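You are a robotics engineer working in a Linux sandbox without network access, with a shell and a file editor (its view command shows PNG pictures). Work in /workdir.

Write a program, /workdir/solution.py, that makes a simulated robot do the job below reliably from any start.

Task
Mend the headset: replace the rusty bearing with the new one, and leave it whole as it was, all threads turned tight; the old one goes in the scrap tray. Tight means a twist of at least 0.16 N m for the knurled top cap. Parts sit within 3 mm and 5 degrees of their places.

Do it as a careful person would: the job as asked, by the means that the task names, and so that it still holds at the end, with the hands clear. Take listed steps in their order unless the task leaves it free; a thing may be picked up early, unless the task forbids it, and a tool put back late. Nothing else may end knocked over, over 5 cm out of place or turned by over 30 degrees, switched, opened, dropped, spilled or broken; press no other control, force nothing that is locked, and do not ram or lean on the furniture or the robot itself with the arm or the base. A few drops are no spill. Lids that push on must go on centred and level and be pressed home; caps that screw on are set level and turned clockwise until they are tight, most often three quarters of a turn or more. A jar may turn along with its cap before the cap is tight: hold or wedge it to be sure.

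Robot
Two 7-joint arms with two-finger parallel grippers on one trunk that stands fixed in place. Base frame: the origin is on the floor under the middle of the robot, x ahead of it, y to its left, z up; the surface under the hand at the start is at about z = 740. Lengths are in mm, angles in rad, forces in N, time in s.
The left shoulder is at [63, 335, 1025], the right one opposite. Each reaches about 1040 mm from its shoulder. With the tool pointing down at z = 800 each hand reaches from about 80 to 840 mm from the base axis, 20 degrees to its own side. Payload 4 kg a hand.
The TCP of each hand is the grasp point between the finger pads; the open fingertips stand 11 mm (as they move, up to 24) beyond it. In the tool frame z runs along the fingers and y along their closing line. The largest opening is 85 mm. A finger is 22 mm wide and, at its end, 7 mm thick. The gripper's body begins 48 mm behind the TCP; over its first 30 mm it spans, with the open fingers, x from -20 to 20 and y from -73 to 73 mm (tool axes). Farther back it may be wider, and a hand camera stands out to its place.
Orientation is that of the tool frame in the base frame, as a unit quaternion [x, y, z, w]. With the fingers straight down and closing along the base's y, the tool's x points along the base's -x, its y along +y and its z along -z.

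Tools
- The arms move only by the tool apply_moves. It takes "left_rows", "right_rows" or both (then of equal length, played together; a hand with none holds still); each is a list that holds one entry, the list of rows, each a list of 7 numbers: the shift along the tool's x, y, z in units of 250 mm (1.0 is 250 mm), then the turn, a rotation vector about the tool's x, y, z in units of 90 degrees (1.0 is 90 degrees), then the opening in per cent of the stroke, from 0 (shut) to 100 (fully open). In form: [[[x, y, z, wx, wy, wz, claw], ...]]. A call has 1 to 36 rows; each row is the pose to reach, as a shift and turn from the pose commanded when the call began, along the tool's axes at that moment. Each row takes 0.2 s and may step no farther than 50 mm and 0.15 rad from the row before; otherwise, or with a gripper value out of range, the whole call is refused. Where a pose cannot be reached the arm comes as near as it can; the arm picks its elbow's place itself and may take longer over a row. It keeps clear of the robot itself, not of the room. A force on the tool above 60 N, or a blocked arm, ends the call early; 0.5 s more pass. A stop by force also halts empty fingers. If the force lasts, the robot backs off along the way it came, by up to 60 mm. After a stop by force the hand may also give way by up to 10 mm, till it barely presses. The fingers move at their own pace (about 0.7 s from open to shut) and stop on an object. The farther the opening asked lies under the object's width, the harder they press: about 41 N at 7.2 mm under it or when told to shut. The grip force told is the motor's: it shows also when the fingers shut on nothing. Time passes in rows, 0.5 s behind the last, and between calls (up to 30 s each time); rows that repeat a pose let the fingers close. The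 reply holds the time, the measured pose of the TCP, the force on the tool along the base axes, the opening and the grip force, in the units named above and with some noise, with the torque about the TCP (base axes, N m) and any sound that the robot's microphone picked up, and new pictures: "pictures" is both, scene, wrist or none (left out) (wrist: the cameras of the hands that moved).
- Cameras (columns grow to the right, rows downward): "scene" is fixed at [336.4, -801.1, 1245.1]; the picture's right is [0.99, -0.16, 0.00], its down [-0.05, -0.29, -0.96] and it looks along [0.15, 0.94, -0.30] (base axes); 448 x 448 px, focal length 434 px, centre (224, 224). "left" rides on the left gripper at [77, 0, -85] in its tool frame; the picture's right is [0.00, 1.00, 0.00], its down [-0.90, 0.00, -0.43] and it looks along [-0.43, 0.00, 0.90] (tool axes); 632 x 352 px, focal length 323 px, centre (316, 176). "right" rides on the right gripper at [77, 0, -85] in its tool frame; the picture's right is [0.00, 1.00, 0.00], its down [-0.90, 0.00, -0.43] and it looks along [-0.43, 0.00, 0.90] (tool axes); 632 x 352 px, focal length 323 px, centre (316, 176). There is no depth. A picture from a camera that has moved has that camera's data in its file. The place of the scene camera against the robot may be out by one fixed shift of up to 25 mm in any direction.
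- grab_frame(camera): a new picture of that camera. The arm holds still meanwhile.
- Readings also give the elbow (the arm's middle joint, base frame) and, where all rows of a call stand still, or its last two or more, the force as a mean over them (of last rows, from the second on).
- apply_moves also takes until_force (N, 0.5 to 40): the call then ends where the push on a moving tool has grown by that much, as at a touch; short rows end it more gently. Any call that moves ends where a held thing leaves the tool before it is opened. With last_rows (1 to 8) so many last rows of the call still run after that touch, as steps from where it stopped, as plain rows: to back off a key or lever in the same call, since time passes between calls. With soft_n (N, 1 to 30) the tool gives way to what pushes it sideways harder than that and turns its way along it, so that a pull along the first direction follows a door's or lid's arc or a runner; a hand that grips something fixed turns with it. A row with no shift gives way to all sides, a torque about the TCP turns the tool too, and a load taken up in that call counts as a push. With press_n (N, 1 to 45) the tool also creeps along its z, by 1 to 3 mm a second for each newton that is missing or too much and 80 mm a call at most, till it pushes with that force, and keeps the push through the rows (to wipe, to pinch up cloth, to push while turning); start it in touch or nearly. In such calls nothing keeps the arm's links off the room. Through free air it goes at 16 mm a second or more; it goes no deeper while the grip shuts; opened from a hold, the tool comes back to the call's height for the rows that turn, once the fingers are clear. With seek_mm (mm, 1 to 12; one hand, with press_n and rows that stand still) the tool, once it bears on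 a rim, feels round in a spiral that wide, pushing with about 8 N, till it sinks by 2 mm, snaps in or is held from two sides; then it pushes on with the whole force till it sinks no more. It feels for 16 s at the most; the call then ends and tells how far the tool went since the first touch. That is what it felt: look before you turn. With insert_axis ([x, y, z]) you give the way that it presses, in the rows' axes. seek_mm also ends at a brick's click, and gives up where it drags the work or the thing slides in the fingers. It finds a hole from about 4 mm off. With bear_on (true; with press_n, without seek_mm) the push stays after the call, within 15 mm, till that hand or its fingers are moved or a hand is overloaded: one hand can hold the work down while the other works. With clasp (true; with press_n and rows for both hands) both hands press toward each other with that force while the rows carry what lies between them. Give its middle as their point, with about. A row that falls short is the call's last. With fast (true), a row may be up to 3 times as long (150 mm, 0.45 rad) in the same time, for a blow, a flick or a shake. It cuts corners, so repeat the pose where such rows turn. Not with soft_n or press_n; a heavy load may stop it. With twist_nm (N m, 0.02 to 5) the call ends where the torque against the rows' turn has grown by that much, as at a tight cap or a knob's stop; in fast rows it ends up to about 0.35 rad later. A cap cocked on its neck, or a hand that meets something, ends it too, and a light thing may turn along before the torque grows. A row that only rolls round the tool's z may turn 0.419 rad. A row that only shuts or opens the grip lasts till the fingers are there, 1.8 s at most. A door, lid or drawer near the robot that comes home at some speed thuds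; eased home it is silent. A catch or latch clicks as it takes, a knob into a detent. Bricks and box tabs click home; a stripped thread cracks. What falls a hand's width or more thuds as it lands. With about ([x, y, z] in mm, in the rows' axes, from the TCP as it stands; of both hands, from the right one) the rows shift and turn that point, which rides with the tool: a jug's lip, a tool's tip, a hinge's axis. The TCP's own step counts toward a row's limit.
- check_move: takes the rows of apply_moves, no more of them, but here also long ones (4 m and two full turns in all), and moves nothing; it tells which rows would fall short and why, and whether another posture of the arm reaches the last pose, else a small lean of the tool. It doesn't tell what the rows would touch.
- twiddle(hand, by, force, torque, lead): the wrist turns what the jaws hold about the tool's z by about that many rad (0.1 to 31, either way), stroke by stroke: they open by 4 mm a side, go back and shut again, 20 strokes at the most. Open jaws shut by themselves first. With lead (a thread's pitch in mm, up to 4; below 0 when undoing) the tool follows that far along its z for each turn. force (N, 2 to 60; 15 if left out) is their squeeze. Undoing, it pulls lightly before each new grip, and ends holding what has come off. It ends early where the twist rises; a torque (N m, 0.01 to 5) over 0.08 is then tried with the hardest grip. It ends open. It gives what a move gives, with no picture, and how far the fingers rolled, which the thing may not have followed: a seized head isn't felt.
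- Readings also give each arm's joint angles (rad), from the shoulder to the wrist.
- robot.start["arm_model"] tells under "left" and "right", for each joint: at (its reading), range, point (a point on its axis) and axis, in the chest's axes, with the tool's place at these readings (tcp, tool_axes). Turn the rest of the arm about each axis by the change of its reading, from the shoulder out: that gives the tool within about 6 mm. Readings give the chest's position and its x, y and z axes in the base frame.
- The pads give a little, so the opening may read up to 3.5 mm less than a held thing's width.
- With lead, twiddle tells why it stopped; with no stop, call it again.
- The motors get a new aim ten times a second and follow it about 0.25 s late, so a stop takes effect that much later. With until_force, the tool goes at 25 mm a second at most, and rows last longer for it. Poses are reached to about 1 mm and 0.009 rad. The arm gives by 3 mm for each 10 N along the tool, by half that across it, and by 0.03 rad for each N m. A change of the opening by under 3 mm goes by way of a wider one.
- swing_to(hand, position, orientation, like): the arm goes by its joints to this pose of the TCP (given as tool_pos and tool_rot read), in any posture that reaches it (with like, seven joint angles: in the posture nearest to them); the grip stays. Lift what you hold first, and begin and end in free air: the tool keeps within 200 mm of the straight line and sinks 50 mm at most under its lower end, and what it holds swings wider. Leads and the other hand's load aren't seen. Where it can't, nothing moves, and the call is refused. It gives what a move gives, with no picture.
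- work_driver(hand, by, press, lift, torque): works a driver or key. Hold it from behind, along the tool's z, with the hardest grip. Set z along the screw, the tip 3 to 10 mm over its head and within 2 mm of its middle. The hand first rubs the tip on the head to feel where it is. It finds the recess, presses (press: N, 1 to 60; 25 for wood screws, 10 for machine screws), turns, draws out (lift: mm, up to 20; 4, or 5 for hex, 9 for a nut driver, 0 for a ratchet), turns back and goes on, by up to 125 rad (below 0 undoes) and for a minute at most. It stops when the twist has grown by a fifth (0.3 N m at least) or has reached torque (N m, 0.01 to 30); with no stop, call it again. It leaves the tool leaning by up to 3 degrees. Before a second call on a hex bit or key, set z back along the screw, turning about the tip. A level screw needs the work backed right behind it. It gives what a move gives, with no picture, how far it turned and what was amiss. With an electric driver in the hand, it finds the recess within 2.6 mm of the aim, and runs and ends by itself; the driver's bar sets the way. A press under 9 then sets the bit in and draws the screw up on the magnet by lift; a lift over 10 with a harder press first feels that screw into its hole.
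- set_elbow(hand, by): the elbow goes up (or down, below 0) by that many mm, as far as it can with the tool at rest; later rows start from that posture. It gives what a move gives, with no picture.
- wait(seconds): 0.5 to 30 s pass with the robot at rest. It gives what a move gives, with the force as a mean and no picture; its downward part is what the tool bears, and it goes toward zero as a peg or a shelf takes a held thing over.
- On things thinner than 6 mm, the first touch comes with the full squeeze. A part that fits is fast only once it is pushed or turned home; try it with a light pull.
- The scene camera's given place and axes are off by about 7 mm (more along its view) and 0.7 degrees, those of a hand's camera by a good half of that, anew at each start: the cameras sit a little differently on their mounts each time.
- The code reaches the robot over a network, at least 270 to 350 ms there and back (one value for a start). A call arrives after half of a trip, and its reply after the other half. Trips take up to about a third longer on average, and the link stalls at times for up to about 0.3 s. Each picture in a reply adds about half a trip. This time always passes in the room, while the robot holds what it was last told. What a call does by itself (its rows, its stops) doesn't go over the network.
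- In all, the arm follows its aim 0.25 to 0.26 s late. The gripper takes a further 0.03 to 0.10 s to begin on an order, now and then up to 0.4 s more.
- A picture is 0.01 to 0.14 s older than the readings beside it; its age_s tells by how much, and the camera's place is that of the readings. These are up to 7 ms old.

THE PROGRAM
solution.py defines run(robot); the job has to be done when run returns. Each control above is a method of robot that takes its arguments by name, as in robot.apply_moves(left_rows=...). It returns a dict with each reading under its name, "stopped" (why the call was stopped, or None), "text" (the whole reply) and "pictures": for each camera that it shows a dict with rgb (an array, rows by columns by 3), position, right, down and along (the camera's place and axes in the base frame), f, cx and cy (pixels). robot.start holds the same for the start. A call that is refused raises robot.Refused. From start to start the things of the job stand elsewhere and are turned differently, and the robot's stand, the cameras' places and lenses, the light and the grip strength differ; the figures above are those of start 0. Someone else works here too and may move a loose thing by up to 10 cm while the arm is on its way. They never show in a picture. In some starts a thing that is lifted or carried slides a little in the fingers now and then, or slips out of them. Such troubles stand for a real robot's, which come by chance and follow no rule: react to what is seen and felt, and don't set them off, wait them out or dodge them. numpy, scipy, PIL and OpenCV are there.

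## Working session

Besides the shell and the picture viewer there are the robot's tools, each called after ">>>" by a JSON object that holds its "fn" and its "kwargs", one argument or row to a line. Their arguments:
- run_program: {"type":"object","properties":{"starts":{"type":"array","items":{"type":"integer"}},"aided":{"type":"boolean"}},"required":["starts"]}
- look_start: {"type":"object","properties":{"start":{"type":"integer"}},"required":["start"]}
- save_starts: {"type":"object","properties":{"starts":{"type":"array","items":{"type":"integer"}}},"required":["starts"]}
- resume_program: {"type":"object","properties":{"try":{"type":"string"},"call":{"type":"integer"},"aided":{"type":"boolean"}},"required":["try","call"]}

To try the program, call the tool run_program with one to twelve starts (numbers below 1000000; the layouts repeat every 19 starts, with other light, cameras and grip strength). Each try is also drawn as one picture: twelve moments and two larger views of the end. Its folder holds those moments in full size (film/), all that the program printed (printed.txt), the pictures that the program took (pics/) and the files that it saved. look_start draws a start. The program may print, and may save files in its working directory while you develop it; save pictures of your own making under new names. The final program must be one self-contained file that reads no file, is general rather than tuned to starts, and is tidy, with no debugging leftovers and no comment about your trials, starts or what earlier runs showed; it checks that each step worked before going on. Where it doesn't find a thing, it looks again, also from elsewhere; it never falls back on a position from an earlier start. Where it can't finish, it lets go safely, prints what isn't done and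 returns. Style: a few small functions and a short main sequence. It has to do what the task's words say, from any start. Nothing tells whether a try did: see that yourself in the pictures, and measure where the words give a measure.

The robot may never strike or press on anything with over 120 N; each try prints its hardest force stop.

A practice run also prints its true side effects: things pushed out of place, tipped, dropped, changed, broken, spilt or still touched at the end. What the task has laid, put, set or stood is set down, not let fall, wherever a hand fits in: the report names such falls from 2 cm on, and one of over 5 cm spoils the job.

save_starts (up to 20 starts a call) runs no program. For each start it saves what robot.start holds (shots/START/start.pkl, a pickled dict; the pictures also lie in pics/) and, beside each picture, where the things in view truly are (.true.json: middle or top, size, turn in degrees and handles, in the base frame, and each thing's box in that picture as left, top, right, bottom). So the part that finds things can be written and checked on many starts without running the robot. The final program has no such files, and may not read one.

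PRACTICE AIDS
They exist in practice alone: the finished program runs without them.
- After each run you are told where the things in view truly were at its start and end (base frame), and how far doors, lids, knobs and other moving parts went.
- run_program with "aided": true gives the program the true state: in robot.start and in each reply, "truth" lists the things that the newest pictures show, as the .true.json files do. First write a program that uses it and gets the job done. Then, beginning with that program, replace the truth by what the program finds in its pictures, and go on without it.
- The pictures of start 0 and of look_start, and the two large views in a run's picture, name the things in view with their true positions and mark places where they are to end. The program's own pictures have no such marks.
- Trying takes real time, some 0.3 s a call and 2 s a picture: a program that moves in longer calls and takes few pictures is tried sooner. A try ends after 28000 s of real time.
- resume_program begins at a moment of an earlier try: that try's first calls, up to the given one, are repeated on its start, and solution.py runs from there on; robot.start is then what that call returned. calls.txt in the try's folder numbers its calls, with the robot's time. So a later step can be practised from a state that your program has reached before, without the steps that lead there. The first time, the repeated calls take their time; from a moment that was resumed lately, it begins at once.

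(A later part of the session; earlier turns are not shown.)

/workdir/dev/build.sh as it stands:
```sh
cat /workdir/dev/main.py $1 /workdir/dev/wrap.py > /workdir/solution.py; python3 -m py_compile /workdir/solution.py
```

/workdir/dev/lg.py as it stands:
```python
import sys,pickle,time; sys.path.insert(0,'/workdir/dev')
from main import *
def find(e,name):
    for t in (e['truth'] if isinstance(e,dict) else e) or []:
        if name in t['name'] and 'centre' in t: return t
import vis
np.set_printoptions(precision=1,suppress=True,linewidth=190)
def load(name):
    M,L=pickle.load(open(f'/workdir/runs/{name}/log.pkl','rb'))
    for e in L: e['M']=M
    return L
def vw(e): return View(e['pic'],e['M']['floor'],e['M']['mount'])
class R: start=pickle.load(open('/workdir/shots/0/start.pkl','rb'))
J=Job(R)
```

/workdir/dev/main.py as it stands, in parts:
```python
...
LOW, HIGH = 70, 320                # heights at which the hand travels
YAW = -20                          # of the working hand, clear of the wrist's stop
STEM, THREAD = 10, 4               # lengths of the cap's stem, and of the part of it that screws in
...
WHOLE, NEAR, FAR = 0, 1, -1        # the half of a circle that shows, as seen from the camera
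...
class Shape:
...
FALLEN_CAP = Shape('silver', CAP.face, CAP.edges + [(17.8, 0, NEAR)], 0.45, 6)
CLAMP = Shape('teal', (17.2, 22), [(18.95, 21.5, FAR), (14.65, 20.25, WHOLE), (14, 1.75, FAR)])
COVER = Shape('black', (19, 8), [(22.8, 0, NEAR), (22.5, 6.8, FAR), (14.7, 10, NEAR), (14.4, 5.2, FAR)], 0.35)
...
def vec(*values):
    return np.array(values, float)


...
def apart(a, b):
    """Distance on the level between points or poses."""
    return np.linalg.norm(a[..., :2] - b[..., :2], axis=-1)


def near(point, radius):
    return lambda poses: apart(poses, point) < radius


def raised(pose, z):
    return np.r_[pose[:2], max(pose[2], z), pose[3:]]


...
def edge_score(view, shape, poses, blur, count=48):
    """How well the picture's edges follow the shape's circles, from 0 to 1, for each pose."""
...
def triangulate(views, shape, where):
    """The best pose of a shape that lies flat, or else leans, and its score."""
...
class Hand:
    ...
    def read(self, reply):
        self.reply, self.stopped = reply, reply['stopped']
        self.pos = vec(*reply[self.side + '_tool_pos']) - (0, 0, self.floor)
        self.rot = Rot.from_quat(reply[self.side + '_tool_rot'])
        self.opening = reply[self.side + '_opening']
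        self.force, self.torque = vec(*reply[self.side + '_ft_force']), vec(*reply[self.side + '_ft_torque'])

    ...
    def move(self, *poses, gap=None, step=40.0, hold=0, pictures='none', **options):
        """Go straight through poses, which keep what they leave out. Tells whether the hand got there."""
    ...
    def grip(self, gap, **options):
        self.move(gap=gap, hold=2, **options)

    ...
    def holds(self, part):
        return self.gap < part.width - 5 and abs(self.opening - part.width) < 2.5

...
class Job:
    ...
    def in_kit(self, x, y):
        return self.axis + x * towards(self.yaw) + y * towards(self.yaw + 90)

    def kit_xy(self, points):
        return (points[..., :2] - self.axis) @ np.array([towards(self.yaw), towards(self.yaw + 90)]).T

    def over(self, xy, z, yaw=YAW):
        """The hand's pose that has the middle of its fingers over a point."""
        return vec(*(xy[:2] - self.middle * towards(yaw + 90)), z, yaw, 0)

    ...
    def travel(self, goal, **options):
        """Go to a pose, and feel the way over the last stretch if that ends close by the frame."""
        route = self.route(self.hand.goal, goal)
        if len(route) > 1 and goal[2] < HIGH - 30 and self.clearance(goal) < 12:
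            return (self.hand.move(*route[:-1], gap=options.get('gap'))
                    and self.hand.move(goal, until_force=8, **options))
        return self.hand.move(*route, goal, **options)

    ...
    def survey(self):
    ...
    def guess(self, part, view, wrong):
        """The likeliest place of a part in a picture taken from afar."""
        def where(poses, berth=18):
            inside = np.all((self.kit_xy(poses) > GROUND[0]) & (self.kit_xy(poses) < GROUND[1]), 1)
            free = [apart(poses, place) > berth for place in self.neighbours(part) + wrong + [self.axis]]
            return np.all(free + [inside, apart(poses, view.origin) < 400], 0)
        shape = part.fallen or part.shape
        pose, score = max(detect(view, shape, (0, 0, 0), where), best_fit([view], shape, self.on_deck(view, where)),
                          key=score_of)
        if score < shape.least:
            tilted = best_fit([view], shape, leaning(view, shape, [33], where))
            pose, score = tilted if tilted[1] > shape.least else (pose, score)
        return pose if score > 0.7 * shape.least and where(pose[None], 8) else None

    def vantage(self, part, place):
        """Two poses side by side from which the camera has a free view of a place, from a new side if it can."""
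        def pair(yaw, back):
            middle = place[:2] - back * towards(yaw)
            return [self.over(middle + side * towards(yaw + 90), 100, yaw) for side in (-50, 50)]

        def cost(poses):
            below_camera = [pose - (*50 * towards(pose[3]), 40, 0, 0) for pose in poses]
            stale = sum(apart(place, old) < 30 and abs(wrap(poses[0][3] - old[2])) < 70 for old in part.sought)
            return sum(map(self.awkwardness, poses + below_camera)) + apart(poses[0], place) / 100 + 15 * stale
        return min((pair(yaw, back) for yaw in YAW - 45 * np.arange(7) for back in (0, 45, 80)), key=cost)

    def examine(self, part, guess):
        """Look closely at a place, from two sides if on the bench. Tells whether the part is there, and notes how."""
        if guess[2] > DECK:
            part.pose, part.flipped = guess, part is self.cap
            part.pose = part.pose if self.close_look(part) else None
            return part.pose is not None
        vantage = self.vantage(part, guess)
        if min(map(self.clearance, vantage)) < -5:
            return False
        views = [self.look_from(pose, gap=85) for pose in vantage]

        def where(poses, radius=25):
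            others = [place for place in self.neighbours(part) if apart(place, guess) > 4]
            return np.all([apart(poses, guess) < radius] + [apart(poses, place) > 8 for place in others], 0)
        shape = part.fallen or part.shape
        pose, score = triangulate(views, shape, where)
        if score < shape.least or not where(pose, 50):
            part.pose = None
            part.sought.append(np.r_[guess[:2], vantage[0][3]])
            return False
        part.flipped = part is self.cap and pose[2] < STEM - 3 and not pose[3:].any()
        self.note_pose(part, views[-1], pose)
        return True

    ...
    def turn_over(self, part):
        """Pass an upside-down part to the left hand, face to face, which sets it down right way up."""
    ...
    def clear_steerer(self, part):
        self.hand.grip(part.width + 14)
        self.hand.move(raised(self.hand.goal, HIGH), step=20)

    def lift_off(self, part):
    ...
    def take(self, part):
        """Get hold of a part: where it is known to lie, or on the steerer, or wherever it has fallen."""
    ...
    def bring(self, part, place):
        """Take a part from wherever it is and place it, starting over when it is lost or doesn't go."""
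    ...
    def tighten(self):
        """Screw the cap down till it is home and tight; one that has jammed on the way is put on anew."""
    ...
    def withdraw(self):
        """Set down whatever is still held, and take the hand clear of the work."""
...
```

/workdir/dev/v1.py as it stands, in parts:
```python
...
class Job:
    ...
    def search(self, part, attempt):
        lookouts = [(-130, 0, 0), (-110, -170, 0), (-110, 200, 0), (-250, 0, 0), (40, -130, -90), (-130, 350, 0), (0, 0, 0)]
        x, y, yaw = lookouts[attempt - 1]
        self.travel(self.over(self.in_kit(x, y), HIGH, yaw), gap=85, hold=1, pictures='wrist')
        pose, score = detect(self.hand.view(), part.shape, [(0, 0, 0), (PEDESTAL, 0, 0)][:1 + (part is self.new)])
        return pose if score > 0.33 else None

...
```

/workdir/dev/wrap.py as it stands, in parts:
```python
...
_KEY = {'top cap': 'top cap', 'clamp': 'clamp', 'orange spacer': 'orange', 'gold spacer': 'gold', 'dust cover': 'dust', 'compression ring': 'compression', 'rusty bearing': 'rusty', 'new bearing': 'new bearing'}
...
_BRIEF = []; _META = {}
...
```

```bash
cd /workdir/dev; cat > x1.py <<'EOF'
from lg import *
import glob,os,re,json
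out=[]
for d in sorted(glob.glob('/workdir/runs/0[34]?_*')):
    name=os.path.basename(d)
    if not os.path.exists(d+'/trace.txt') or 'examine(top cap' not in open(d+'/trace.txt').read(): continue
    try: L=load(name)
    except Exception as ex: continue
    i=0; n=0
    while i<len(L)-1:
        a,b=L[i],L[i+1]
        if a.get('ctx') and a['ctx'][-1].startswith('examine(top cap') and a['ctx']==b['ctx'] and a['truth'] and n<6:
            m=re.search(r'\[.*?\]',a['ctx'][-1])
            if m: out.append((name,i,vec(*json.loads(m.group(0))),a,b)); n+=1
            i+=2
        else: i+=1
pickle.dump(out,open('cappairs.pkl','wb')); print(len(out))
EOF
time python3 x1.py; cat > x2.py <<'EOF'
from lg import *
P=pickle.load(open('cappairs.pkl','rb')); res=[]
STEMS=Shape('steel',(2,23),[(2.9,23,WHOLE),(2.9,18,WHOLE),(2.9,13,WHOLE)])
for name,i,g,a,b in P:
    views=[vw(a),vw(b)]; t=find(a,'top cap') or find(b,'top cap')
    pose,score=triangulate(views,FALLEN_CAP,near(g,25)); res.append((pose,score))
    d=apart(vec(*t['centre']),g if pose is None else pose) if t else 999
    st=np.mean([edge_score(v,STEMS,pose[None],1.0)[0] for v in views]) if pose is not None else 0
    print(len(res)-1,name[:3]+name[9:],i,f"d{d:.0f}",'tilt',t and t['tilt'],pose[2:] if pose is not None else None,f'{score:.2f} stem {st:.2f}')
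pickle.dump(res,open('capres.pkl','wb'))
EOF
time python3 x2.py
```

```text
18
0 046147 19 d4 tilt 156 [  6.1  11.9 -19.9] 0.71 stem 0.41
1 046167 22 d10 tilt 90 [ 15.1  38.5 -28.9] 0.28 stem 0.14
2 046205 17 d1 tilt 180 [0. 0. 0.] 0.66 stem 0.15
3 046211 21 d7 tilt 160 [ 7.2 33.2 -9. ] 0.70 stem 0.26
4 046219 24 d1 tilt 34 [  9.9 -34.6  -4.7] 0.59 stem 0.02
5 046229 17 d1 tilt 180 [-0.  0.  0.] 0.40 stem 0.27
6 046229 20 d0 tilt 180 [-0.  0.  0.] 0.66 stem 0.23
7 046233 21 d1 tilt 180 [0. 0. 0.] 0.66 stem 0.14
8 046256 28 d358 tilt 34 [-12.   0.   0.] 0.21 stem 0.14
9 047200 68 d2 tilt 34 [10.2  6.3 34.2] 0.58 stem 0.05
10 047200 75 d0 tilt 0 [14.  0.  0.] 0.63 stem 0.01
11 047209 66 d94 tilt 180 None 0.00 stem 0.00
12 047209 69 d2 tilt 180 [0. 0. 0.] 0.39 stem 0.32
13 047209 72 d2 tilt 180 [0. 0. 0.] 0.37 stem 0.29
14 047209 75 d2 tilt 180 [0. 0. 0.] 0.38 stem 0.31
15 047209 78 d2 tilt 180 [0. 0. 0.] 0.36 stem 0.32
16 047209 81 d2 tilt 180 [0. 0. 0.] 0.38 stem 0.28
17 047214 114 d16 tilt 180 [0. 0. 0.] 0.20 stem 0.06
real	0m1.598s
user	0m0.743s
sys	0m0.813s

real	0m31.512s
user	0m30.833s
sys	0m0.143s
```

```bash
cd /workdir; cat > /tmp/ed3.py <<'EOF'
p='/workdir/dev/main.py'; s=open(p).read()
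def rep(a,b):
    global s
    assert s.count(a)==1,(s.count(a),a)
    s=s.replace(a,b)
rep('''CLAMP = Shape('teal',''','''CAP_STEM = Shape('steel', (2, 23), [(2.9, z, WHOLE) for z in (13, 18, 23)], 0.12)  # of a cap that lies upside down
CLAMP = Shape('teal',''')
rep('''        return min((pair(yaw, back) for yaw in YAW - 45 * np.arange(7) for back in (0, 45, 80)), key=cost)
''','''        pairs = [pair(yaw, back) for yaw in YAW - 45 * np.arange(7) for back in (0, 45, 80)]
        return min((poses for poses in pairs if min(map(self.clearance, poses)) > -5), key=cost, default=None)
''')
rep('''        if min(map(self.clearance, vantage)) < -5:
''','''        if vantage is None:
''')
rep('''        if score < shape.least or not where(pose, 50):
''','''        stem = np.mean([edge_score(view, CAP_STEM, pose[None], 1.0) for view in views]) if is_cap and score else 0
        if score + stem / 2 < shape.least or not where(pose, 50):
''')
rep('''        shape = part.fallen or part.shape
        pose, score = triangulate''','''        shape, is_cap = part.fallen or part.shape, part is self.cap
        pose, score = triangulate''')
rep('''        part.flipped = part is self.cap and pose[2] < STEM - 3 and not pose[3:].any()
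''','''        part.flipped = stem > CAP_STEM.least or (is_cap and pose[2] < STEM - 3 and not pose[3:].any())
''')
open(p,'w').write(s)
EOF
python3 /tmp/ed3.py; awk 'length>120' dev/main.py; n=$(grep -n "> put_on(clamp)" runs/047_start202/trace.txt | head -1 | cut -d: -f1); sed -n "$n,+125p" runs/047_start202/trace.txt | cut -c1-150
```

```text
 > put_on(clamp)
  #206 t663.5    [503.6, -111.8, 74.2] [-89.0, 0.1] F 1.7  op 28.3 j1 0.26 row 7 : the held thing left the tool  PIC49
 < put_on = False
 > feel_top(clamp)
  #207 t667.5    [648.8, -92.2, 323.5] [-90.2, 0.1] F 0.6  op 32.3 j1 0.349   PIC50
  #208 t671.5   until_f=5 [651.2, -91.1, 278.7] [-90.4, 0.2] F 1.4  op 32.3 j1 0.311 row 14 : TOUCH  
 < feel_top = 255.58
   lugs 90.85 home 90.70
 #209 t673.3    [651.5, -90.0, 278.5] [-90.3, 0.2] F 0.9  op 52.5 j1 0.312   
 #210 t674.9    [650.5, -90.8, 319.0] [-90.4, -0.1] F 1.4  op 52.5 j1 0.354   
 > pick_up(clamp)
  > locate(clamp)
   #211 t678.7    [499.8, -91.2, 239.8] [-19.9, 0.1] F 1.0  op 85.1 j1 0.155   PIC51
   < guess = [502.7, -271.5, 0.0, 0.0, 0.0]
   > examine(clamp,[502.7, -271.5, 0.0, 0.0, 0.0])
    #212 t681.7    [487.6, -321.5, 99.4] [-19.9, -0.0] F 0.8  op 85.1 j1 -0.34   PIC52
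    #213 t683.6    [520.8, -225.7, 100.7] [-19.9, -0.1] F 1.1  op 85.1 j1 -0.105   PIC53
    < triangulate((view,view),teal,where) = ([502.2, -271.8, 0.0, 0.0, 0.0],0.63)
   < examine = True
     pose [502.2, -271.8, 0.0, 0.0, 0.0] flipped False TRUE [503.0, -265.0] z0..22 yaw -87.0 tilt 0
  < locate = True
  #214 t688.6    [503.1, -272.7, 73.7] [-86.7, -0.2] F 0.4  op 52.4 j1 -0.009   
  #215 t691.5   until_f=8 [502.1, -272.2, 22.9] [-86.4, -0.3] F 0.9  op 52.4 j1 0.021   
  #216 t692.9    [502.6, -272.1, 23.7] [-86.5, 0.1] F 2.1  op 28.4 j1 0.012   
  #217 t694.8    [502.3, -271.5, 21.8] [-86.5, 0.1] F 0.7  op 52.6 j1 0.014   
  #218 t696.3    [500.9, -273.5, 73.8] [-86.4, 0.0] F 0.8  op 52.6 j1 -0.014   
 < pick_up = False
 > pick_up(clamp)
  > locate(clamp)
   > examine(clamp,[502.2, -271.8, 0.0, 0.0, 0.0])
    #219 t699.3    [486.1, -318.7, 99.9] [-19.9, 0.2] F 1.2  op 85.1 j1 -0.347   PIC54
    #220 t701.2    [518.9, -224.6, 99.5] [-19.9, 0.0] F 1.3  op 85.1 j1 -0.112   PIC55
    < triangulate((view,view),teal,where) = ([476.8, -273.9, 9.9, 19.7, -19.5],0.08)
   < examine = False
     pose None flipped False TRUE [457.0, -303.0] z0..22 yaw -77.0 tilt 0
   #221 t705.2    [499.3, -86.0, 241.3] [-19.9, -0.1] F 1.4  op 85.1 j1 0.162   PIC56
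   < guess = [457.7, -309.6, 0.0, 0.0, 0.0]
   > examine(clamp,[457.7, -309.6, 0.0, 0.0, 0.0])
    #222 t708.4    [443.7, -356.3, 98.3] [-19.9, -0.0] F 0.6  op 85.1 j1 -0.449   PIC57
    #223 t710.3    [474.6, -262.7, 100.6] [-19.9, -0.0] F 1.4  op 85.1 j1 -0.195   PIC58
    < triangulate((view,view),teal,where) = ([457.3, -309.6, 0.0, 0.0, 0.0],0.63)
   < examine = True
     pose [457.3, -309.6, 0.0, 0.0, 0.0] flipped False TRUE [457.0, -303.0] z0..22 yaw -77.0 tilt 0
  < locate = True
  #224 t717.1    [464.2, -289.5, 84.9] [-153.8, 0.1] F 1.2  op 52.2 j1 0.195   
  #225 t720.7    [456.0, -311.1, 71.9] [-257.1, 0.1] F 0.7  op 52.2 j1 0.492   
  #226 t723.6   until_f=8 [456.8, -309.6, 21.6] [-257.5, -0.2] F 1.0  op 52.2 j1 0.414   
  #227 t724.9    [456.8, -309.8, 21.8] [-257.4, -0.2] F 0.2  op 52.2 j1 0.414   
  #228 t726.1    [458.1, -309.7, 22.6] [-256.9, -0.2] F 0.4  op 52.2 j1 0.414   
  #229 t727.6    [458.0, -309.8, 22.8] [-256.9, -0.2] F 0.6  op 38.0 j1 0.415   
  #230 t729.1    [457.7, -310.6, 72.4] [-257.3, 0.2] F 1.1  op 38.0 j1 0.49   
 < pick_up = True
 > put_on(clamp)
  #231 t733.9    [649.4, -88.6, 319.5] [-269.2, 0.0] F 1.5  op 38.0 j1 0.48   PIC59
    held [-0.7, 0.9, 23.1] tilt 4.50
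  > enter(clamp,276)
   #232 t737.0   until_f=4 [650.8, -92.1, 301.5] [-269.3, -4.2] F 0.1  op 38.0 j1 0.506   
   #233 t740.6   until_f=2.5 [651.0, -92.1, 287.0] [-269.8, -4.5] F 1.4  op 38.0 j1 0.518   
  < enter = True
  #234 t742.0   until_f=9 [651.0, -92.0, 278.9] [-269.3, -4.5] F 3.9  op 38.0 j1 0.531   
  #235 t743.6    [650.9, -91.9, 275.0] [-269.3, -4.5] F 1.1  op 52.8 j1 0.536   
  #236 t745.2    [651.0, -91.9, 318.0] [-269.8, -4.4] F 0.6  op 52.8 j1 0.469   
  > feel_top(clamp)
   #237 t747.5    [650.8, -92.2, 319.9] [-231.2, -3.5] F 0.8  op 32.9 j1 0.374   
   #238 t748.7  set_e hand=right by=300 [650.8, -92.1, 319.7] [-231.2, -3.5] F 1.3  op 32.9 j1 0.374   
   #239 t750.0    [650.4, -91.3, 320.0] [-228.7, -3.4] F 0.6  op 32.9 j1 0.37   
   #240 t751.2  set_e hand=right by=300 [650.3, -91.2, 320.0] [-228.8, -3.5] F 1.5  op 32.9 j1 0.37   
   #241 t752.7    [649.3, -92.6, 321.0] [-222.5, -3.2] F 0.7  op 32.9 j1 0.367   PIC60
   #242 t754.2  set_e hand=right by=300 [649.3, -92.3, 320.6] [-222.5, -3.3] F 0.9  op 32.9 j1 0.367   
   #243 t755.5    [649.3, -92.3, 320.7] [-222.5, -3.3] F 0.8  op 32.9 j1 0.367   PIC61
   #244 t758.2   until_f=5 [650.1, -91.9, 301.1] [-188.2, -2.1] F 0.5  op 32.9 j1 0.387 row 8 : TOUCH  
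  < feel_top = 277.98
    lugs 111.14 home 90.70
  #245 t759.7    [650.1, -91.9, 301.0] [-188.2, -2.1] F 1.1  op 52.8 j1 0.387   
  #246 t760.9    [650.5, -92.6, 312.5] [-188.1, -1.9] F 1.1  op 52.8 j1 0.38   
  #247 t762.1  set_e hand=right by=300 [650.0, -92.4, 312.2] [-188.3, -2.1] F 0.4  op 52.8 j1 0.38   
  #248 t763.2    [649.7, -92.6, 313.4] [-188.3, -2.1] F 1.0  op 52.8 j1 0.379   
  #249 t764.4  set_e hand=right by=300 [649.7, -92.4, 313.5] [-188.1, -2.1] F 0.9  op 52.8 j1 0.379   
  #250 t765.6    [649.1, -91.8, 314.4] [-188.1, -2.1] F 1.0  op 52.8 j1 0.38   
 < put_on = True
> square_clamp()
 > feel_top(clamp)
  #251 t767.3    [649.8, -92.7, 316.4] [-185.7, -1.7] F 0.4  op 33.1 j1 0.377   PIC62
  #252 t768.6  set_e hand=right by=300 [649.9, -92.6, 316.3] [-185.7, -1.7] F 1.1  op 33.1 j1 0.379   
  #253 t769.9    [649.8, -92.7, 316.3] [-185.7, -1.7] F 0.3  op 33.1 j1 0.377   PIC63
  #254 t772.3   until_f=5 [648.8, -90.7, 301.1] [-164.4, -1.4] F 1.6  op 33.1 j1 0.398 row 6 : TOUCH  
 < feel_top = 277.98
   lugs 78.56 home 90.70
 > straddle(clamp,261)
  #255 t773.8    [649.4, -91.5, 303.1] [-164.5, -1.4] F 0.9  op 52.9 j1 0.394   
  #256 t776.5    [649.7, -89.7, 302.4] [-101.4, 0.0] F 1.0  op 52.9 j1 0.382   
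  #257 t778.2   until_f=8 [649.7, -89.7, 284.2] [-101.8, 0.0] F 0.3  op 52.9 j1 0.38   
  #258 t779.5    [650.0, -90.0, 283.6] [-101.8, 0.0] F 0.5  op 52.9 j1 0.38   
 #259 t781.0    [650.5, -90.1, 283.1] [-101.1, 0.2] F 3.1  op 39.0 j1 0.379   
 #260 t782.5    [650.5, -90.1, 283.1] [-89.1, -0.2] F 3.0  op 39.0 j1 0.374   
 #261 t783.9    [649.4, -89.5, 282.8] [-89.1, -0.2] F 0.9  op 52.8 j1 0.375   
 #262 t785.2    [650.3, -90.0, 320.5] [-89.1, -0.1] F 0.7  op 52.8 j1 0.38   
 > feel_top(clamp)
  #263 t786.6    [649.8, -90.1, 322.4] [-90.0, -0.2] F 1.5  op 32.7 j1 0.382   PIC64
  #264 t789.4   until_f=5 [649.2, -89.4, 301.0] [-89.8, -0.2] F 0.8  op 32.7 j1 0.379 row 8 : TOUCH  
 < feel_top = 277.88
   lugs 112.17 home 90.70
 > straddle(clamp,261)
  #265 t790.9    [649.2, -89.6, 302.9] [-90.0, -0.2] F 1.5  op 53.0 j1 0.379   
  #266 t792.4    [650.9, -90.4, 303.1] [-68.0, 0.2] F 0.2  op 53.0 j1 0.367   
  #267 t794.1   until_f=8 [650.1, -89.7, 284.7] [-68.1, 0.2] F 1.5  op 53.0 j1 0.361   
  #268 t795.4    [650.0, -90.1, 283.0] [-68.2, 0.2] F 1.0  op 53.0 j1 0.361   
  #269 t796.6    [649.9, -90.2, 282.6] [-67.7, 0.2] F 0.7  op 53.0 j1 0.36   
  #270 t797.9    [650.1, -89.3, 283.7] [-67.7, -0.2] F 0.9  op 53.0 j1 0.365   
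 #271 t799.4    [650.1, -89.4, 284.1] [-67.7, -0.2] F 1.1  op 37.9 j1 0.365   
 #272 t801.1    [650.1, -89.3, 284.1] [-89.5, 0.1] F 3.6  op 37.9 j1 0.374   
 #273 t802.6    [649.9, -90.5, 282.7] [-89.0, 0.1] F 0.9  op 53.4 j1 0.372   
 #274 t804.0    [649.2, -89.2, 319.2] [-89.0, 0.1] F 1.0  op 53.4 j1 0.38   
 > feel_top(clamp)
  #275 t805.3    [649.4, -90.7, 321.7] [-90.0, 0.1] F 0.3  op 31.9 j1 0.379   PIC65
  #276 t807.9   until_f=5 [649.7, -89.7, 301.1] [-89.9, 0.2] F 0.9  op 31.9 j1 0.377 row 8 : TOUCH  
 < feel_top = 277.98
   lugs 89.90 home 90.70
 #277 t809.8    [649.3, -90.3, 300.6] [-89.9, 0.1] F 0.8  op 53.2 j1 0.375   
 #278 t810.8    [649.9, -89.1, 319.9] [-89.9, 0.1] F 0.7  op 53.2 j1 0.38   
> bring(top cap,put_on)
 > pick_up(top cap)
  > locate(top cap)
   #279 t816.0    [544.4, -218.7, 85.6] [-20.5, 0.1] F 0.9  op 49.6 j1 0.054   PIC66
   < confirm = True
     pose [544.8, -219.4, 14.0, 0.0, 0.0] flipped False TRUE [546.0, -219.0] z3..26 yaw -93.0 tilt 0
```

```bash
cd /workdir; ls runs/047_start202; sed -n 234,252p runs/047_start202/calls.txt | cut -c1-300; grep -c set_e runs/047_*/trace.txt
```

```text
calls.txt
film
film.png
log.pkl
pics
printed.txt
solution.py
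trace.txt
234 742.0 s apply_moves
235 743.6 s apply_moves
236 745.2 s apply_moves
237 747.5 s apply_moves
238 748.7 s set_elbow
239 750.0 s apply_moves
240 751.2 s set_elbow
241 752.7 s apply_moves
242 754.2 s set_elbow
243 755.5 s apply_moves
244 758.2 s apply_moves
245 759.7 s apply_moves
246 760.9 s apply_moves
247 762.1 s set_elbow
248 763.2 s apply_moves
249 764.4 s set_elbow
250 765.6 s apply_moves
251 767.3 s apply_moves
252 768.6 s set_elbow
runs/047_start200/trace.txt:3
runs/047_start201/trace.txt:2
runs/047_start202/trace.txt:8
runs/047_start203/trace.txt:0
runs/047_start204/trace.txt:3
runs/047_start206/trace.txt:2
runs/047_start207/trace.txt:3
runs/047_start208/trace.txt:2
runs/047_start209/trace.txt:3
runs/047_start210/trace.txt:3
runs/047_start214/trace.txt:1
runs/047_start224/trace.txt:1
```

```bash
cd /workdir; cat > /tmp/ed4.py <<'EOF'
p='/workdir/dev/main.py'; s=open(p).read()
def rep(a,b):
    global s
    assert s.count(a)==1,(s.count(a),a)
    s=s.replace(a,b)
rep('''        self.hand.move(raised(self.hand.goal, HIGH), step=20)
''','''        self.hand.move(vec(*raised(self.hand.goal, HIGH)[:4], 0), step=20)
''')
open(p,'w').write(s)
EOF
python3 /tmp/ed4.py
cat > dev/capdrop.py <<'EOF'


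RNG = np.random.default_rng()
def seen(job, part):
    for t in job.robot.last.get('truth') or []:
        if _KEY[part.name] in t['name'] and 'centre' in t:
            return f"{np.round(job.kit_xy(np.array(t['centre'], float))).astype(int).tolist()} z{t['foot_top_z'][0] - 752:.0f} tilt {t['tilt']:.0f}"
def run(robot):
    job = Job(robot); hand = job.hand; part = job.cap
    job.survey()
    last = {}
    look = job.look_from
    def look_from(*a, **k):
        v = look(*a, **k)
        if 'part' in last and not last.get('at'): last['at'] = seen(job, last['part'])
        return v
    job.look_from = look_from
    try:
        for k in range(4):
            for _ in range(4):
                if hand.holds(part) or job.take(part): break
            t0 = hand.reply['t']; last.clear(); part.searches = 1
            if k == 0:
                job.turn_over(part)
                if part.pose is not None: part.pose[2] = 0
                job.bring(part, job.put_on); job.tighten(); print('flipped, put on', round(hand.reply['t'] - t0)); continue
            job.travel(job.over(job.in_kit(RNG.uniform(-150, -90), RNG.uniform(-90, 0)), RNG.uniform(90, 320)))
            hand.move(hand.goal + (0, 0, 0, 0, RNG.uniform(-20, 20)))
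            hand.grip(part.width + 8); last['part'] = part
            job.bring(part, job.park)
            print('lay', last.get('at'), '->', seen(job, part), round(hand.reply['t'] - t0), 's')
    except Stuck as e:
        print('lay', last.get('at'), e)
    job.withdraw(); _BRIEF.clear()
EOF
sh dev/build.sh dev/capdrop.py
```

```text
(no output)
```

>>> {"fn": "run_program", "kwargs": {
  "starts": [209,210,212,213,215,216,217,218,220,222,223,225],
  "aided": true
}}

```text
start 209: the program ran to its end; ended at 1035 s after 271 calls; force stops 0; side effects: none; picture: runs/048_start209/film.png
truly, at the start (base frame, mm): new bearing middle [416.0, -220.0, 765.0], turned -90.0 degrees; black dust cover middle [601.0, -90.0, 982.0], turned -90.0 degrees; gold steerer spacer middle [601.0, -90.0, 993.0], turned -90.0 degrees; orange steerer spacer middle [601.0, -90.0, 1003.0], turned -90.0 degrees; teal collar clamp middle [601.0, -83.0, 1019.0], turned -90.0 degrees; knurled top cap middle [601.0, -90.0, 1031.0], turned -90.0 degrees; rusty bearing middle [601.0, -90.0, 972.0], turned -90.0 degrees; scrap tray top [431.0, 250.0, 756.0], turned 90.0 degrees; purple scooter frame middle [601.0, 213.0, 890.0], turned -90.0 degrees; scrap tray middle [431.0, 250.0, 764.0], turned -90.0 degrees
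truly, at the end (base frame, mm): new bearing middle [416.0, -220.0, 765.0], turned -90.0 degrees; black dust cover middle [601.0, -90.0, 982.0], turned -90.0 degrees; gold steerer spacer middle [601.0, -90.0, 993.0], turned -90.0 degrees; orange steerer spacer middle [601.0, -90.0, 1003.0], turned -90.0 degrees; teal collar clamp middle [601.0, -84.0, 1019.0], turned -90.0 degrees; knurled top cap middle [496.0, -220.0, 766.0], turned -169.0 degrees; rusty bearing middle [601.0, -90.0, 972.0], turned -90.0 degrees; scrap tray top [431.0, 250.0, 756.0], turned 90.0 degrees; purple scooter frame middle [601.0, 213.0, 890.0], turned -90.0 degrees
flipped, put on 398
lay [-106, -86] z-10 tilt 34 -> [-104, -131] z3 tilt 0 42 s
lay [-116, -43] z-13 tilt 34 -> [-104, -131] z3 tilt 0 39 s
lay [-132, -38] z0 tilt 180 -> [-104, -131] z3 tilt 0 127 s
t 1034.4 retries:

start 210: the program ran to its end; ended at 1100 s after 256 calls; force stops 0; side effects: none; picture: runs/048_start210/film.png
truly, at the start (base frame, mm): new bearing middle [366.0, -270.0, 765.0], turned -90.0 degrees; black dust cover middle [551.0, -139.0, 982.0], turned -90.0 degrees; gold steerer spacer middle [551.0, -139.0, 993.0], turned -90.0 degrees; orange steerer spacer middle [551.0, -139.0, 1003.0], turned -90.0 degrees; teal collar clamp middle [551.0, -133.0, 1019.0], turned -90.0 degrees; knurled top cap middle [551.0, -139.0, 1031.0], turned -90.0 degrees; rusty bearing middle [551.0, -139.0, 972.0], turned -90.0 degrees; scrap tray top [381.0, 200.0, 756.0], turned 90.0 degrees; purple scooter frame middle [551.0, 163.0, 890.0], turned -90.0 degrees
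truly, at the end (base frame, mm): new bearing middle [366.0, -270.0, 765.0], turned -90.0 degrees; black dust cover middle [551.0, -139.0, 982.0], turned -90.0 degrees; gold steerer spacer middle [551.0, -139.0, 993.0], turned -90.0 degrees; orange steerer spacer middle [551.0, -139.0, 1003.0], turned -90.0 degrees; teal collar clamp middle [551.0, -133.0, 1019.0], turned -90.0 degrees; knurled top cap middle [497.0, -15.0, 763.0], turned -81.0 degrees; rusty bearing middle [551.0, -140.0, 972.0], turned -90.0 degrees; scrap tray top [381.0, 200.0, 756.0], turned 90.0 degrees; purple scooter frame middle [551.0, 163.0, 890.0], turned -90.0 degrees
flipped, put on 368
lay [-56, -104] z0 tilt 180 -> [-105, -132] z3 tilt 0 98 s
lay [-55, 125] z0 tilt 180 the top cap is not to be seen
t 1099.3 retries:

start 212: the program ran to its end; ended at 1023 s after 282 calls; force stops 0; side effects: none; picture: runs/048_start212/film.png
truly, at the start (base frame, mm): new bearing middle [466.0, -220.0, 765.0], turned -90.0 degrees; black dust cover middle [651.0, -90.0, 982.0], turned -90.0 degrees; gold steerer spacer middle [651.0, -90.0, 993.0], turned -90.0 degrees; orange steerer spacer middle [651.0, -90.0, 1003.0], turned -90.0 degrees; teal collar clamp middle [651.0, -83.0, 1019.0], turned -90.0 degrees; knurled top cap middle [651.0, -90.0, 1031.0], turned -90.0 degrees; rusty bearing middle [651.0, -90.0, 972.0], turned -90.0 degrees; scrap tray top [481.0, 250.0, 756.0], turned 90.0 degrees; purple scooter frame middle [651.0, 213.0, 890.0], turned -90.0 degrees
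truly, at the end (base frame, mm): new bearing middle [466.0, -220.0, 765.0], turned -90.0 degrees; black dust cover middle [651.0, -90.0, 982.0], turned -90.0 degrees; gold steerer spacer middle [651.0, -90.0, 993.0], turned -90.0 degrees; orange steerer spacer middle [651.0, -90.0, 1003.0], turned -90.0 degrees; teal collar clamp middle [651.0, -84.0, 1019.0], turned -90.0 degrees; knurled top cap middle [546.0, -220.0, 766.0], turned -80.0 degrees; rusty bearing middle [651.0, -90.0, 972.0], turned -90.0 degrees; scrap tray top [481.0, 250.0, 756.0], turned 90.0 degrees; purple scooter frame middle [651.0, 213.0, 890.0], turned -90.0 degrees
flipped, put on 302
lay [-96, -86] z-11 tilt 34 -> [-106, -130] z3 tilt 0 56 s
lay [-53, 4] z0 tilt 180 -> [-105, -131] z3 tilt 0 118 s
lay [-83, 15] z0 tilt 180 -> [-104, -131] z3 tilt 0 111 s
t 1022.5 retries:

start 213: the program ran to its end; ended at 1030 s after 245 calls; force stops 0; side effects: none; picture: runs/048_start213/film.png
truly, at the start (base frame, mm): new bearing middle [416.0, -170.0, 765.0], turned -90.0 degrees; black dust cover middle [601.0, -40.0, 982.0], turned -90.0 degrees; gold steerer spacer middle [601.0, -40.0, 993.0], turned -90.0 degrees; orange steerer spacer middle [601.0, -40.0, 1003.0], turned -90.0 degrees; teal collar clamp middle [601.0, -33.0, 1019.0], turned -90.0 degrees; knurled top cap middle [601.0, -40.0, 1031.0], turned -90.0 degrees; rusty bearing middle [601.0, -40.0, 972.0], turned -90.0 degrees; scrap tray top [431.0, 300.0, 756.0], turned 90.0 degrees; purple scooter frame middle [601.0, 263.0, 890.0], turned -90.0 degrees
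truly, at the end (base frame, mm): new bearing middle [416.0, -170.0, 765.0], turned -90.0 degrees; black dust cover middle [601.0, -40.0, 982.0], turned -90.0 degrees; gold steerer spacer middle [601.0, -40.0, 993.0], turned -90.0 degrees; orange steerer spacer middle [601.0, -40.0, 1003.0], turned -90.0 degrees; teal collar clamp middle [601.0, -34.0, 1019.0], turned -90.0 degrees; knurled top cap middle [428.0, -41.0, 770.0], turned 83.0 degrees; rusty bearing middle [601.0, -40.0, 972.0], turned -90.0 degrees; scrap tray top [431.0, 300.0, 756.0], turned 90.0 degrees; purple scooter frame middle [601.0, 263.0, 890.0], turned -90.0 degrees
flipped, put on 342
lay [-100, -102] z-3 tilt 151 -> [-104, -129] z3 tilt 0 119 s
lay [-172, 0] z-7 tilt 90 the top cap is not to be seen
t 1029.7 retries:

start 215: the program ran to its end; ended at 986 s after 254 calls; force stops 0; side effects: none; picture: runs/048_start215/film.png
truly, at the start (base frame, mm): new bearing middle [316.0, -170.0, 765.0], turned -90.0 degrees; black dust cover middle [501.0, -40.0, 982.0], turned -90.0 degrees; gold steerer spacer middle [501.0, -40.0, 993.0], turned -90.0 degrees; orange steerer spacer middle [501.0, -40.0, 1003.0], turned -90.0 degrees; teal collar clamp middle [501.0, -33.0, 1019.0], turned -90.0 degrees; knurled top cap middle [501.0, -40.0, 1031.0], turned -90.0 degrees; rusty bearing middle [501.0, -40.0, 972.0], turned -90.0 degrees; scrap tray top [331.0, 300.0, 756.0], turned 90.0 degrees; purple scooter frame middle [501.0, 263.0, 890.0], turned -90.0 degrees
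truly, at the end (base frame, mm): new bearing middle [316.0, -170.0, 765.0], turned -90.0 degrees; black dust cover middle [501.0, -40.0, 982.0], turned -90.0 degrees; gold steerer spacer middle [501.0, -40.0, 993.0], turned -90.0 degrees; orange steerer spacer middle [501.0, -40.0, 1003.0], turned -90.0 degrees; teal collar clamp middle [501.0, -33.0, 1019.0], turned -90.0 degrees; knurled top cap middle [396.0, -169.0, 766.0], turned 37.0 degrees; rusty bearing middle [501.0, -40.0, 972.0], turned -90.0 degrees; scrap tray top [331.0, 300.0, 756.0], turned 90.0 degrees; purple scooter frame middle [501.0, 263.0, 890.0], turned -90.0 degrees
flipped, put on 342
lay [-90, -47] z-10 tilt 34 -> [-102, -133] z3 tilt 0 41 s
lay [-125, -96] z0 tilt 180 -> [-104, -131] z3 tilt 0 89 s
lay [-85, -28] z0 tilt 180 -> [-105, -131] z3 tilt 0 92 s
t 985.4 retries:

start 216: the program ran to its end; ended at 1033 s after 250 calls; force stops 0; side effects: none; picture: runs/048_start216/film.png
truly, at the start (base frame, mm): new bearing middle [466.0, -220.0, 765.0], turned -90.0 degrees; black dust cover middle [651.0, -89.0, 982.0], turned -90.0 degrees; gold steerer spacer middle [651.0, -89.0, 993.0], turned -90.0 degrees; orange steerer spacer middle [651.0, -89.0, 1003.0], turned -90.0 degrees; teal collar clamp middle [651.0, -83.0, 1019.0], turned -90.0 degrees; knurled top cap middle [651.0, -89.0, 1031.0], turned -90.0 degrees; rusty bearing middle [651.0, -89.0, 972.0], turned -90.0 degrees; scrap tray top [481.0, 250.0, 756.0], turned 90.0 degrees
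truly, at the end (base frame, mm): new bearing middle [465.0, -220.0, 765.0], turned -93.0 degrees; black dust cover middle [651.0, -89.0, 982.0], turned -90.0 degrees; gold steerer spacer middle [651.0, -89.0, 993.0], turned -90.0 degrees; orange steerer spacer middle [651.0, -89.0, 1003.0], turned -90.0 degrees; teal collar clamp middle [651.0, -83.0, 1019.0], turned -90.0 degrees; knurled top cap middle [551.0, -240.0, 770.0], turned 21.0 degrees; rusty bearing middle [651.0, -89.0, 972.0], turned -90.0 degrees; scrap tray top [481.0, 250.0, 756.0], turned 90.0 degrees; purple scooter frame middle [651.0, 213.0, 890.0], turned -90.0 degrees
flipped, put on 346
lay [-184, -79] z-12 tilt 34 -> [-105, -132] z3 tilt 0 47 s
lay [-101, -152] z-1 tilt 90 the top cap is not to be seen
t 1032.8 retries:

start 217: the program ran to its end; ended at 1214 s after 411 calls; force stops 0; side effects: none; picture: runs/048_start217/film.png
truly, at the start (base frame, mm): new bearing middle [316.0, -170.0, 765.0], turned -90.0 degrees; black dust cover middle [501.0, -40.0, 982.0], turned -90.0 degrees; gold steerer spacer middle [501.0, -40.0, 993.0], turned -90.0 degrees; orange steerer spacer middle [501.0, -40.0, 1003.0], turned -90.0 degrees; teal collar clamp middle [501.0, -33.0, 1019.0], turned -90.0 degrees; knurled top cap middle [501.0, -40.0, 1031.0], turned -90.0 degrees; rusty bearing middle [501.0, -40.0, 972.0], turned -90.0 degrees; scrap tray top [331.0, 300.0, 756.0], turned 90.0 degrees; purple scooter frame middle [501.0, 263.0, 890.0], turned -90.0 degrees; headset kit board middle [416.0, 130.0, 800.0], turned -90.0 degrees; scrap tray middle [331.0, 300.0, 764.0], turned -90.0 degrees
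truly, at the end (base frame, mm): new bearing middle [316.0, -172.0, 765.0], turned -86.0 degrees; black dust cover middle [501.0, -40.0, 982.0], turned -90.0 degrees; gold steerer spacer middle [501.0, -40.0, 993.0], turned -90.0 degrees; orange steerer spacer middle [501.0, -40.0, 1003.0], turned -90.0 degrees; teal collar clamp middle [501.0, -34.0, 1019.0], turned -90.0 degrees; knurled top cap middle [351.0, -251.0, 763.0], turned 20.0 degrees; rusty bearing middle [501.0, -40.0, 972.0], turned -90.0 degrees; scrap tray top [331.0, 300.0, 756.0], turned 90.0 degrees; purple scooter frame middle [501.0, 263.0, 890.0], turned -90.0 degrees; headset kit board middle [416.0, 130.0, 800.0], turned -90.0 degrees
flipped, put on 355
lay [-167, -94] z-13 tilt 34 the top cap could not be put in its place
t 1213.4 retries:

start 218: the program ran to its end; ended at 1148 s after 325 calls; force stops 0; side effects: none; picture: runs/048_start218/film.png
truly, at the start (base frame, mm): new bearing middle [316.0, -170.0, 765.0], turned -90.0 degrees; black dust cover middle [501.0, -40.0, 982.0], turned -90.0 degrees; gold steerer spacer middle [501.0, -40.0, 993.0], turned -90.0 degrees; orange steerer spacer middle [501.0, -40.0, 1003.0], turned -90.0 degrees; teal collar clamp middle [501.0, -33.0, 1019.0], turned -90.0 degrees; knurled top cap middle [501.0, -40.0, 1031.0], turned -90.0 degrees; rusty bearing middle [501.0, -40.0, 972.0], turned -90.0 degrees; scrap tray top [331.0, 300.0, 756.0], turned 90.0 degrees; purple scooter frame middle [501.0, 263.0, 890.0], turned -90.0 degrees
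truly, at the end (base frame, mm): new bearing middle [316.0, -170.0, 765.0], turned -90.0 degrees; black dust cover middle [501.0, -39.0, 982.0], turned -90.0 degrees; gold steerer spacer middle [501.0, -39.0, 993.0], turned -90.0 degrees; orange steerer spacer middle [501.0, -39.0, 1003.0], turned -90.0 degrees; teal collar clamp middle [501.0, -33.0, 1019.0], turned -90.0 degrees; knurled top cap middle [396.0, -171.0, 766.0], turned -130.0 degrees; rusty bearing middle [501.0, -39.0, 972.0], turned -90.0 degrees; scrap tray top [331.0, 300.0, 756.0], turned 90.0 degrees; purple scooter frame middle [501.0, 263.0, 890.0], turned -90.0 degrees
flipped, put on 342
lay [-172, -74] z-12 tilt 34 -> [-104, -130] z3 tilt 0 45 s
lay [-193, -208] z0 tilt 180 -> [-103, -131] z3 tilt 0 263 s
lay [-106, -24] z-12 tilt 34 -> [-104, -132] z3 tilt 0 67 s
t 1147.5 retries:

start 220: the program ran to its end; ended at 1082 s after 301 calls; force stops 0; side effects: none; picture: runs/048_start220/film.png
truly, at the start (base frame, mm): new bearing middle [316.0, -170.0, 765.0], turned -90.0 degrees; black dust cover middle [501.0, -40.0, 982.0], turned -90.0 degrees; gold steerer spacer middle [501.0, -40.0, 993.0], turned -90.0 degrees; orange steerer spacer middle [501.0, -40.0, 1003.0], turned -90.0 degrees; teal collar clamp middle [501.0, -33.0, 1019.0], turned -90.0 degrees; knurled top cap middle [501.0, -40.0, 1031.0], turned -90.0 degrees; rusty bearing middle [501.0, -40.0, 972.0], turned -90.0 degrees; scrap tray top [331.0, 300.0, 756.0], turned 90.0 degrees; purple scooter frame middle [501.0, 263.0, 890.0], turned -90.0 degrees; headset kit board middle [416.0, 130.0, 800.0], turned -90.0 degrees
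truly, at the end (base frame, mm): new bearing middle [316.0, -170.0, 765.0], turned -90.0 degrees; black dust cover middle [501.0, -40.0, 982.0], turned -90.0 degrees; gold steerer spacer middle [501.0, -40.0, 993.0], turned -90.0 degrees; orange steerer spacer middle [501.0, -40.0, 1003.0], turned -90.0 degrees; teal collar clamp middle [501.0, -33.0, 1019.0], turned -90.0 degrees; knurled top cap middle [396.0, -171.0, 766.0], turned 124.0 degrees; rusty bearing middle [501.0, -40.0, 972.0], turned -90.0 degrees; scrap tray top [331.0, 300.0, 756.0], turned 90.0 degrees; purple scooter frame middle [501.0, 263.0, 890.0], turned -90.0 degrees
flipped, put on 346
lay [-183, -61] z0 tilt 180 -> [-103, -130] z3 tilt 0 97 s
lay [-111, -36] z0 tilt 180 -> [-105, -130] z3 tilt 0 89 s
lay [-31, 59] z0 tilt 180 -> [-104, -131] z3 tilt 0 124 s
t 1081.5 retries:

start 222: the program ran to its end; ended at 1113 s after 312 calls; force stops 0; side effects: none; picture: runs/048_start222/film.png
truly, at the start (base frame, mm): new bearing middle [416.0, -220.0, 765.0], turned -90.0 degrees; black dust cover middle [601.0, -90.0, 982.0], turned -90.0 degrees; gold steerer spacer middle [601.0, -90.0, 993.0], turned -90.0 degrees; orange steerer spacer middle [601.0, -90.0, 1003.0], turned -90.0 degrees; teal collar clamp middle [601.0, -83.0, 1019.0], turned -90.0 degrees; knurled top cap middle [601.0, -90.0, 1031.0], turned -90.0 degrees; rusty bearing middle [601.0, -90.0, 972.0], turned -90.0 degrees; scrap tray top [431.0, 250.0, 756.0], turned 90.0 degrees; purple scooter frame middle [601.0, 213.0, 890.0], turned -90.0 degrees; scrap tray middle [431.0, 250.0, 764.0], turned -90.0 degrees
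truly, at the end (base frame, mm): new bearing middle [416.0, -220.0, 765.0], turned -90.0 degrees; black dust cover middle [601.0, -90.0, 982.0], turned -90.0 degrees; gold steerer spacer middle [601.0, -90.0, 993.0], turned -90.0 degrees; orange steerer spacer middle [601.0, -90.0, 1003.0], turned -90.0 degrees; teal collar clamp middle [601.0, -83.0, 1019.0], turned -90.0 degrees; knurled top cap middle [494.0, -220.0, 766.0], turned -42.0 degrees; rusty bearing middle [601.0, -90.0, 972.0], turned -90.0 degrees; scrap tray top [431.0, 250.0, 756.0], turned 90.0 degrees; purple scooter frame middle [601.0, 213.0, 890.0], turned -90.0 degrees
flipped, put on 351
lay [15, -117] z0 tilt 180 -> [-106, -130] z3 tilt 0 110 s
lay [-151, -72] z0 tilt 180 -> [-106, -130] z3 tilt 0 93 s
lay [-49, -12] z0 tilt 180 -> [-107, -131] z3 tilt 0 128 s
t 1112.7 retries:

start 223: the program ran to its end; ended at 1029 s after 257 calls; force stops 0; side effects: none; picture: runs/048_start223/film.png
truly, at the start (base frame, mm): new bearing middle [416.0, -170.0, 765.0], turned -90.0 degrees; black dust cover middle [601.0, -40.0, 982.0], turned -90.0 degrees; gold steerer spacer middle [601.0, -40.0, 993.0], turned -90.0 degrees; orange steerer spacer middle [601.0, -40.0, 1003.0], turned -90.0 degrees; teal collar clamp middle [601.0, -33.0, 1019.0], turned -90.0 degrees; knurled top cap middle [601.0, -40.0, 1031.0], turned -90.0 degrees; rusty bearing middle [601.0, -40.0, 972.0], turned -90.0 degrees; scrap tray top [431.0, 300.0, 756.0], turned 90.0 degrees; purple scooter frame middle [601.0, 263.0, 890.0], turned -90.0 degrees; scrap tray middle [431.0, 300.0, 764.0], turned -90.0 degrees
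truly, at the end (base frame, mm): new bearing middle [416.0, -170.0, 765.0], turned -90.0 degrees; black dust cover middle [601.0, -40.0, 982.0], turned -89.0 degrees; gold steerer spacer middle [601.0, -40.0, 993.0], turned -89.0 degrees; orange steerer spacer middle [601.0, -40.0, 1003.0], turned -89.0 degrees; teal collar clamp middle [601.0, -34.0, 1019.0], turned -89.0 degrees; knurled top cap middle [486.0, -3.0, 770.0], turned -176.0 degrees; rusty bearing middle [601.0, -40.0, 972.0], turned -90.0 degrees; scrap tray top [431.0, 300.0, 756.0], turned 90.0 degrees; purple scooter frame middle [601.0, 263.0, 890.0], turned -90.0 degrees
flipped, put on 358
lay [-130, -1] z0 tilt 180 -> [-105, -130] z3 tilt 0 100 s
lay [-114, 37] z-2 tilt 90 the top cap is not to be seen
t 1029.0 retries:

start 225: the program ran to its end; ended at 996 s after 279 calls; force stops 0; side effects: none; picture: runs/048_start225/film.png
truly, at the start (base frame, mm): new bearing middle [316.0, -120.0, 765.0], turned -90.0 degrees; black dust cover middle [501.0, 10.0, 982.0], turned -90.0 degrees; gold steerer spacer middle [501.0, 10.0, 993.0], turned -90.0 degrees; orange steerer spacer middle [501.0, 10.0, 1003.0], turned -90.0 degrees; teal collar clamp middle [501.0, 17.0, 1019.0], turned -90.0 degrees; knurled top cap middle [501.0, 10.0, 1031.0], turned -90.0 degrees; rusty bearing middle [501.0, 10.0, 972.0], turned -90.0 degrees; scrap tray top [331.0, 350.0, 756.0], turned 90.0 degrees; purple scooter frame middle [501.0, 313.0, 890.0], turned -90.0 degrees; headset kit board middle [416.0, 180.0, 800.0], turned -90.0 degrees
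truly, at the end (base frame, mm): new bearing middle [316.0, -120.0, 765.0], turned -90.0 degrees; black dust cover middle [501.0, 10.0, 982.0], turned -90.0 degrees; gold steerer spacer middle [501.0, 10.0, 993.0], turned -90.0 degrees; orange steerer spacer middle [501.0, 11.0, 1003.0], turned -90.0 degrees; teal collar clamp middle [501.0, 17.0, 1019.0], turned -90.0 degrees; knurled top cap middle [397.0, -120.0, 766.0], turned -60.0 degrees; rusty bearing middle [501.0, 10.0, 972.0], turned -90.0 degrees; scrap tray top [331.0, 350.0, 756.0], turned 90.0 degrees; purple scooter frame middle [501.0, 313.0, 890.0], turned -90.0 degrees
flipped, put on 242
lay [-122, -103] z0 tilt 180 -> [-105, -132] z3 tilt 0 96 s
lay [-150, 26] z0 tilt 180 -> [-104, -133] z3 tilt 0 92 s
lay [-71, -7] z-10 tilt 34 -> [-103, -132] z3 tilt 0 114 s
t 996.3 retries:
```

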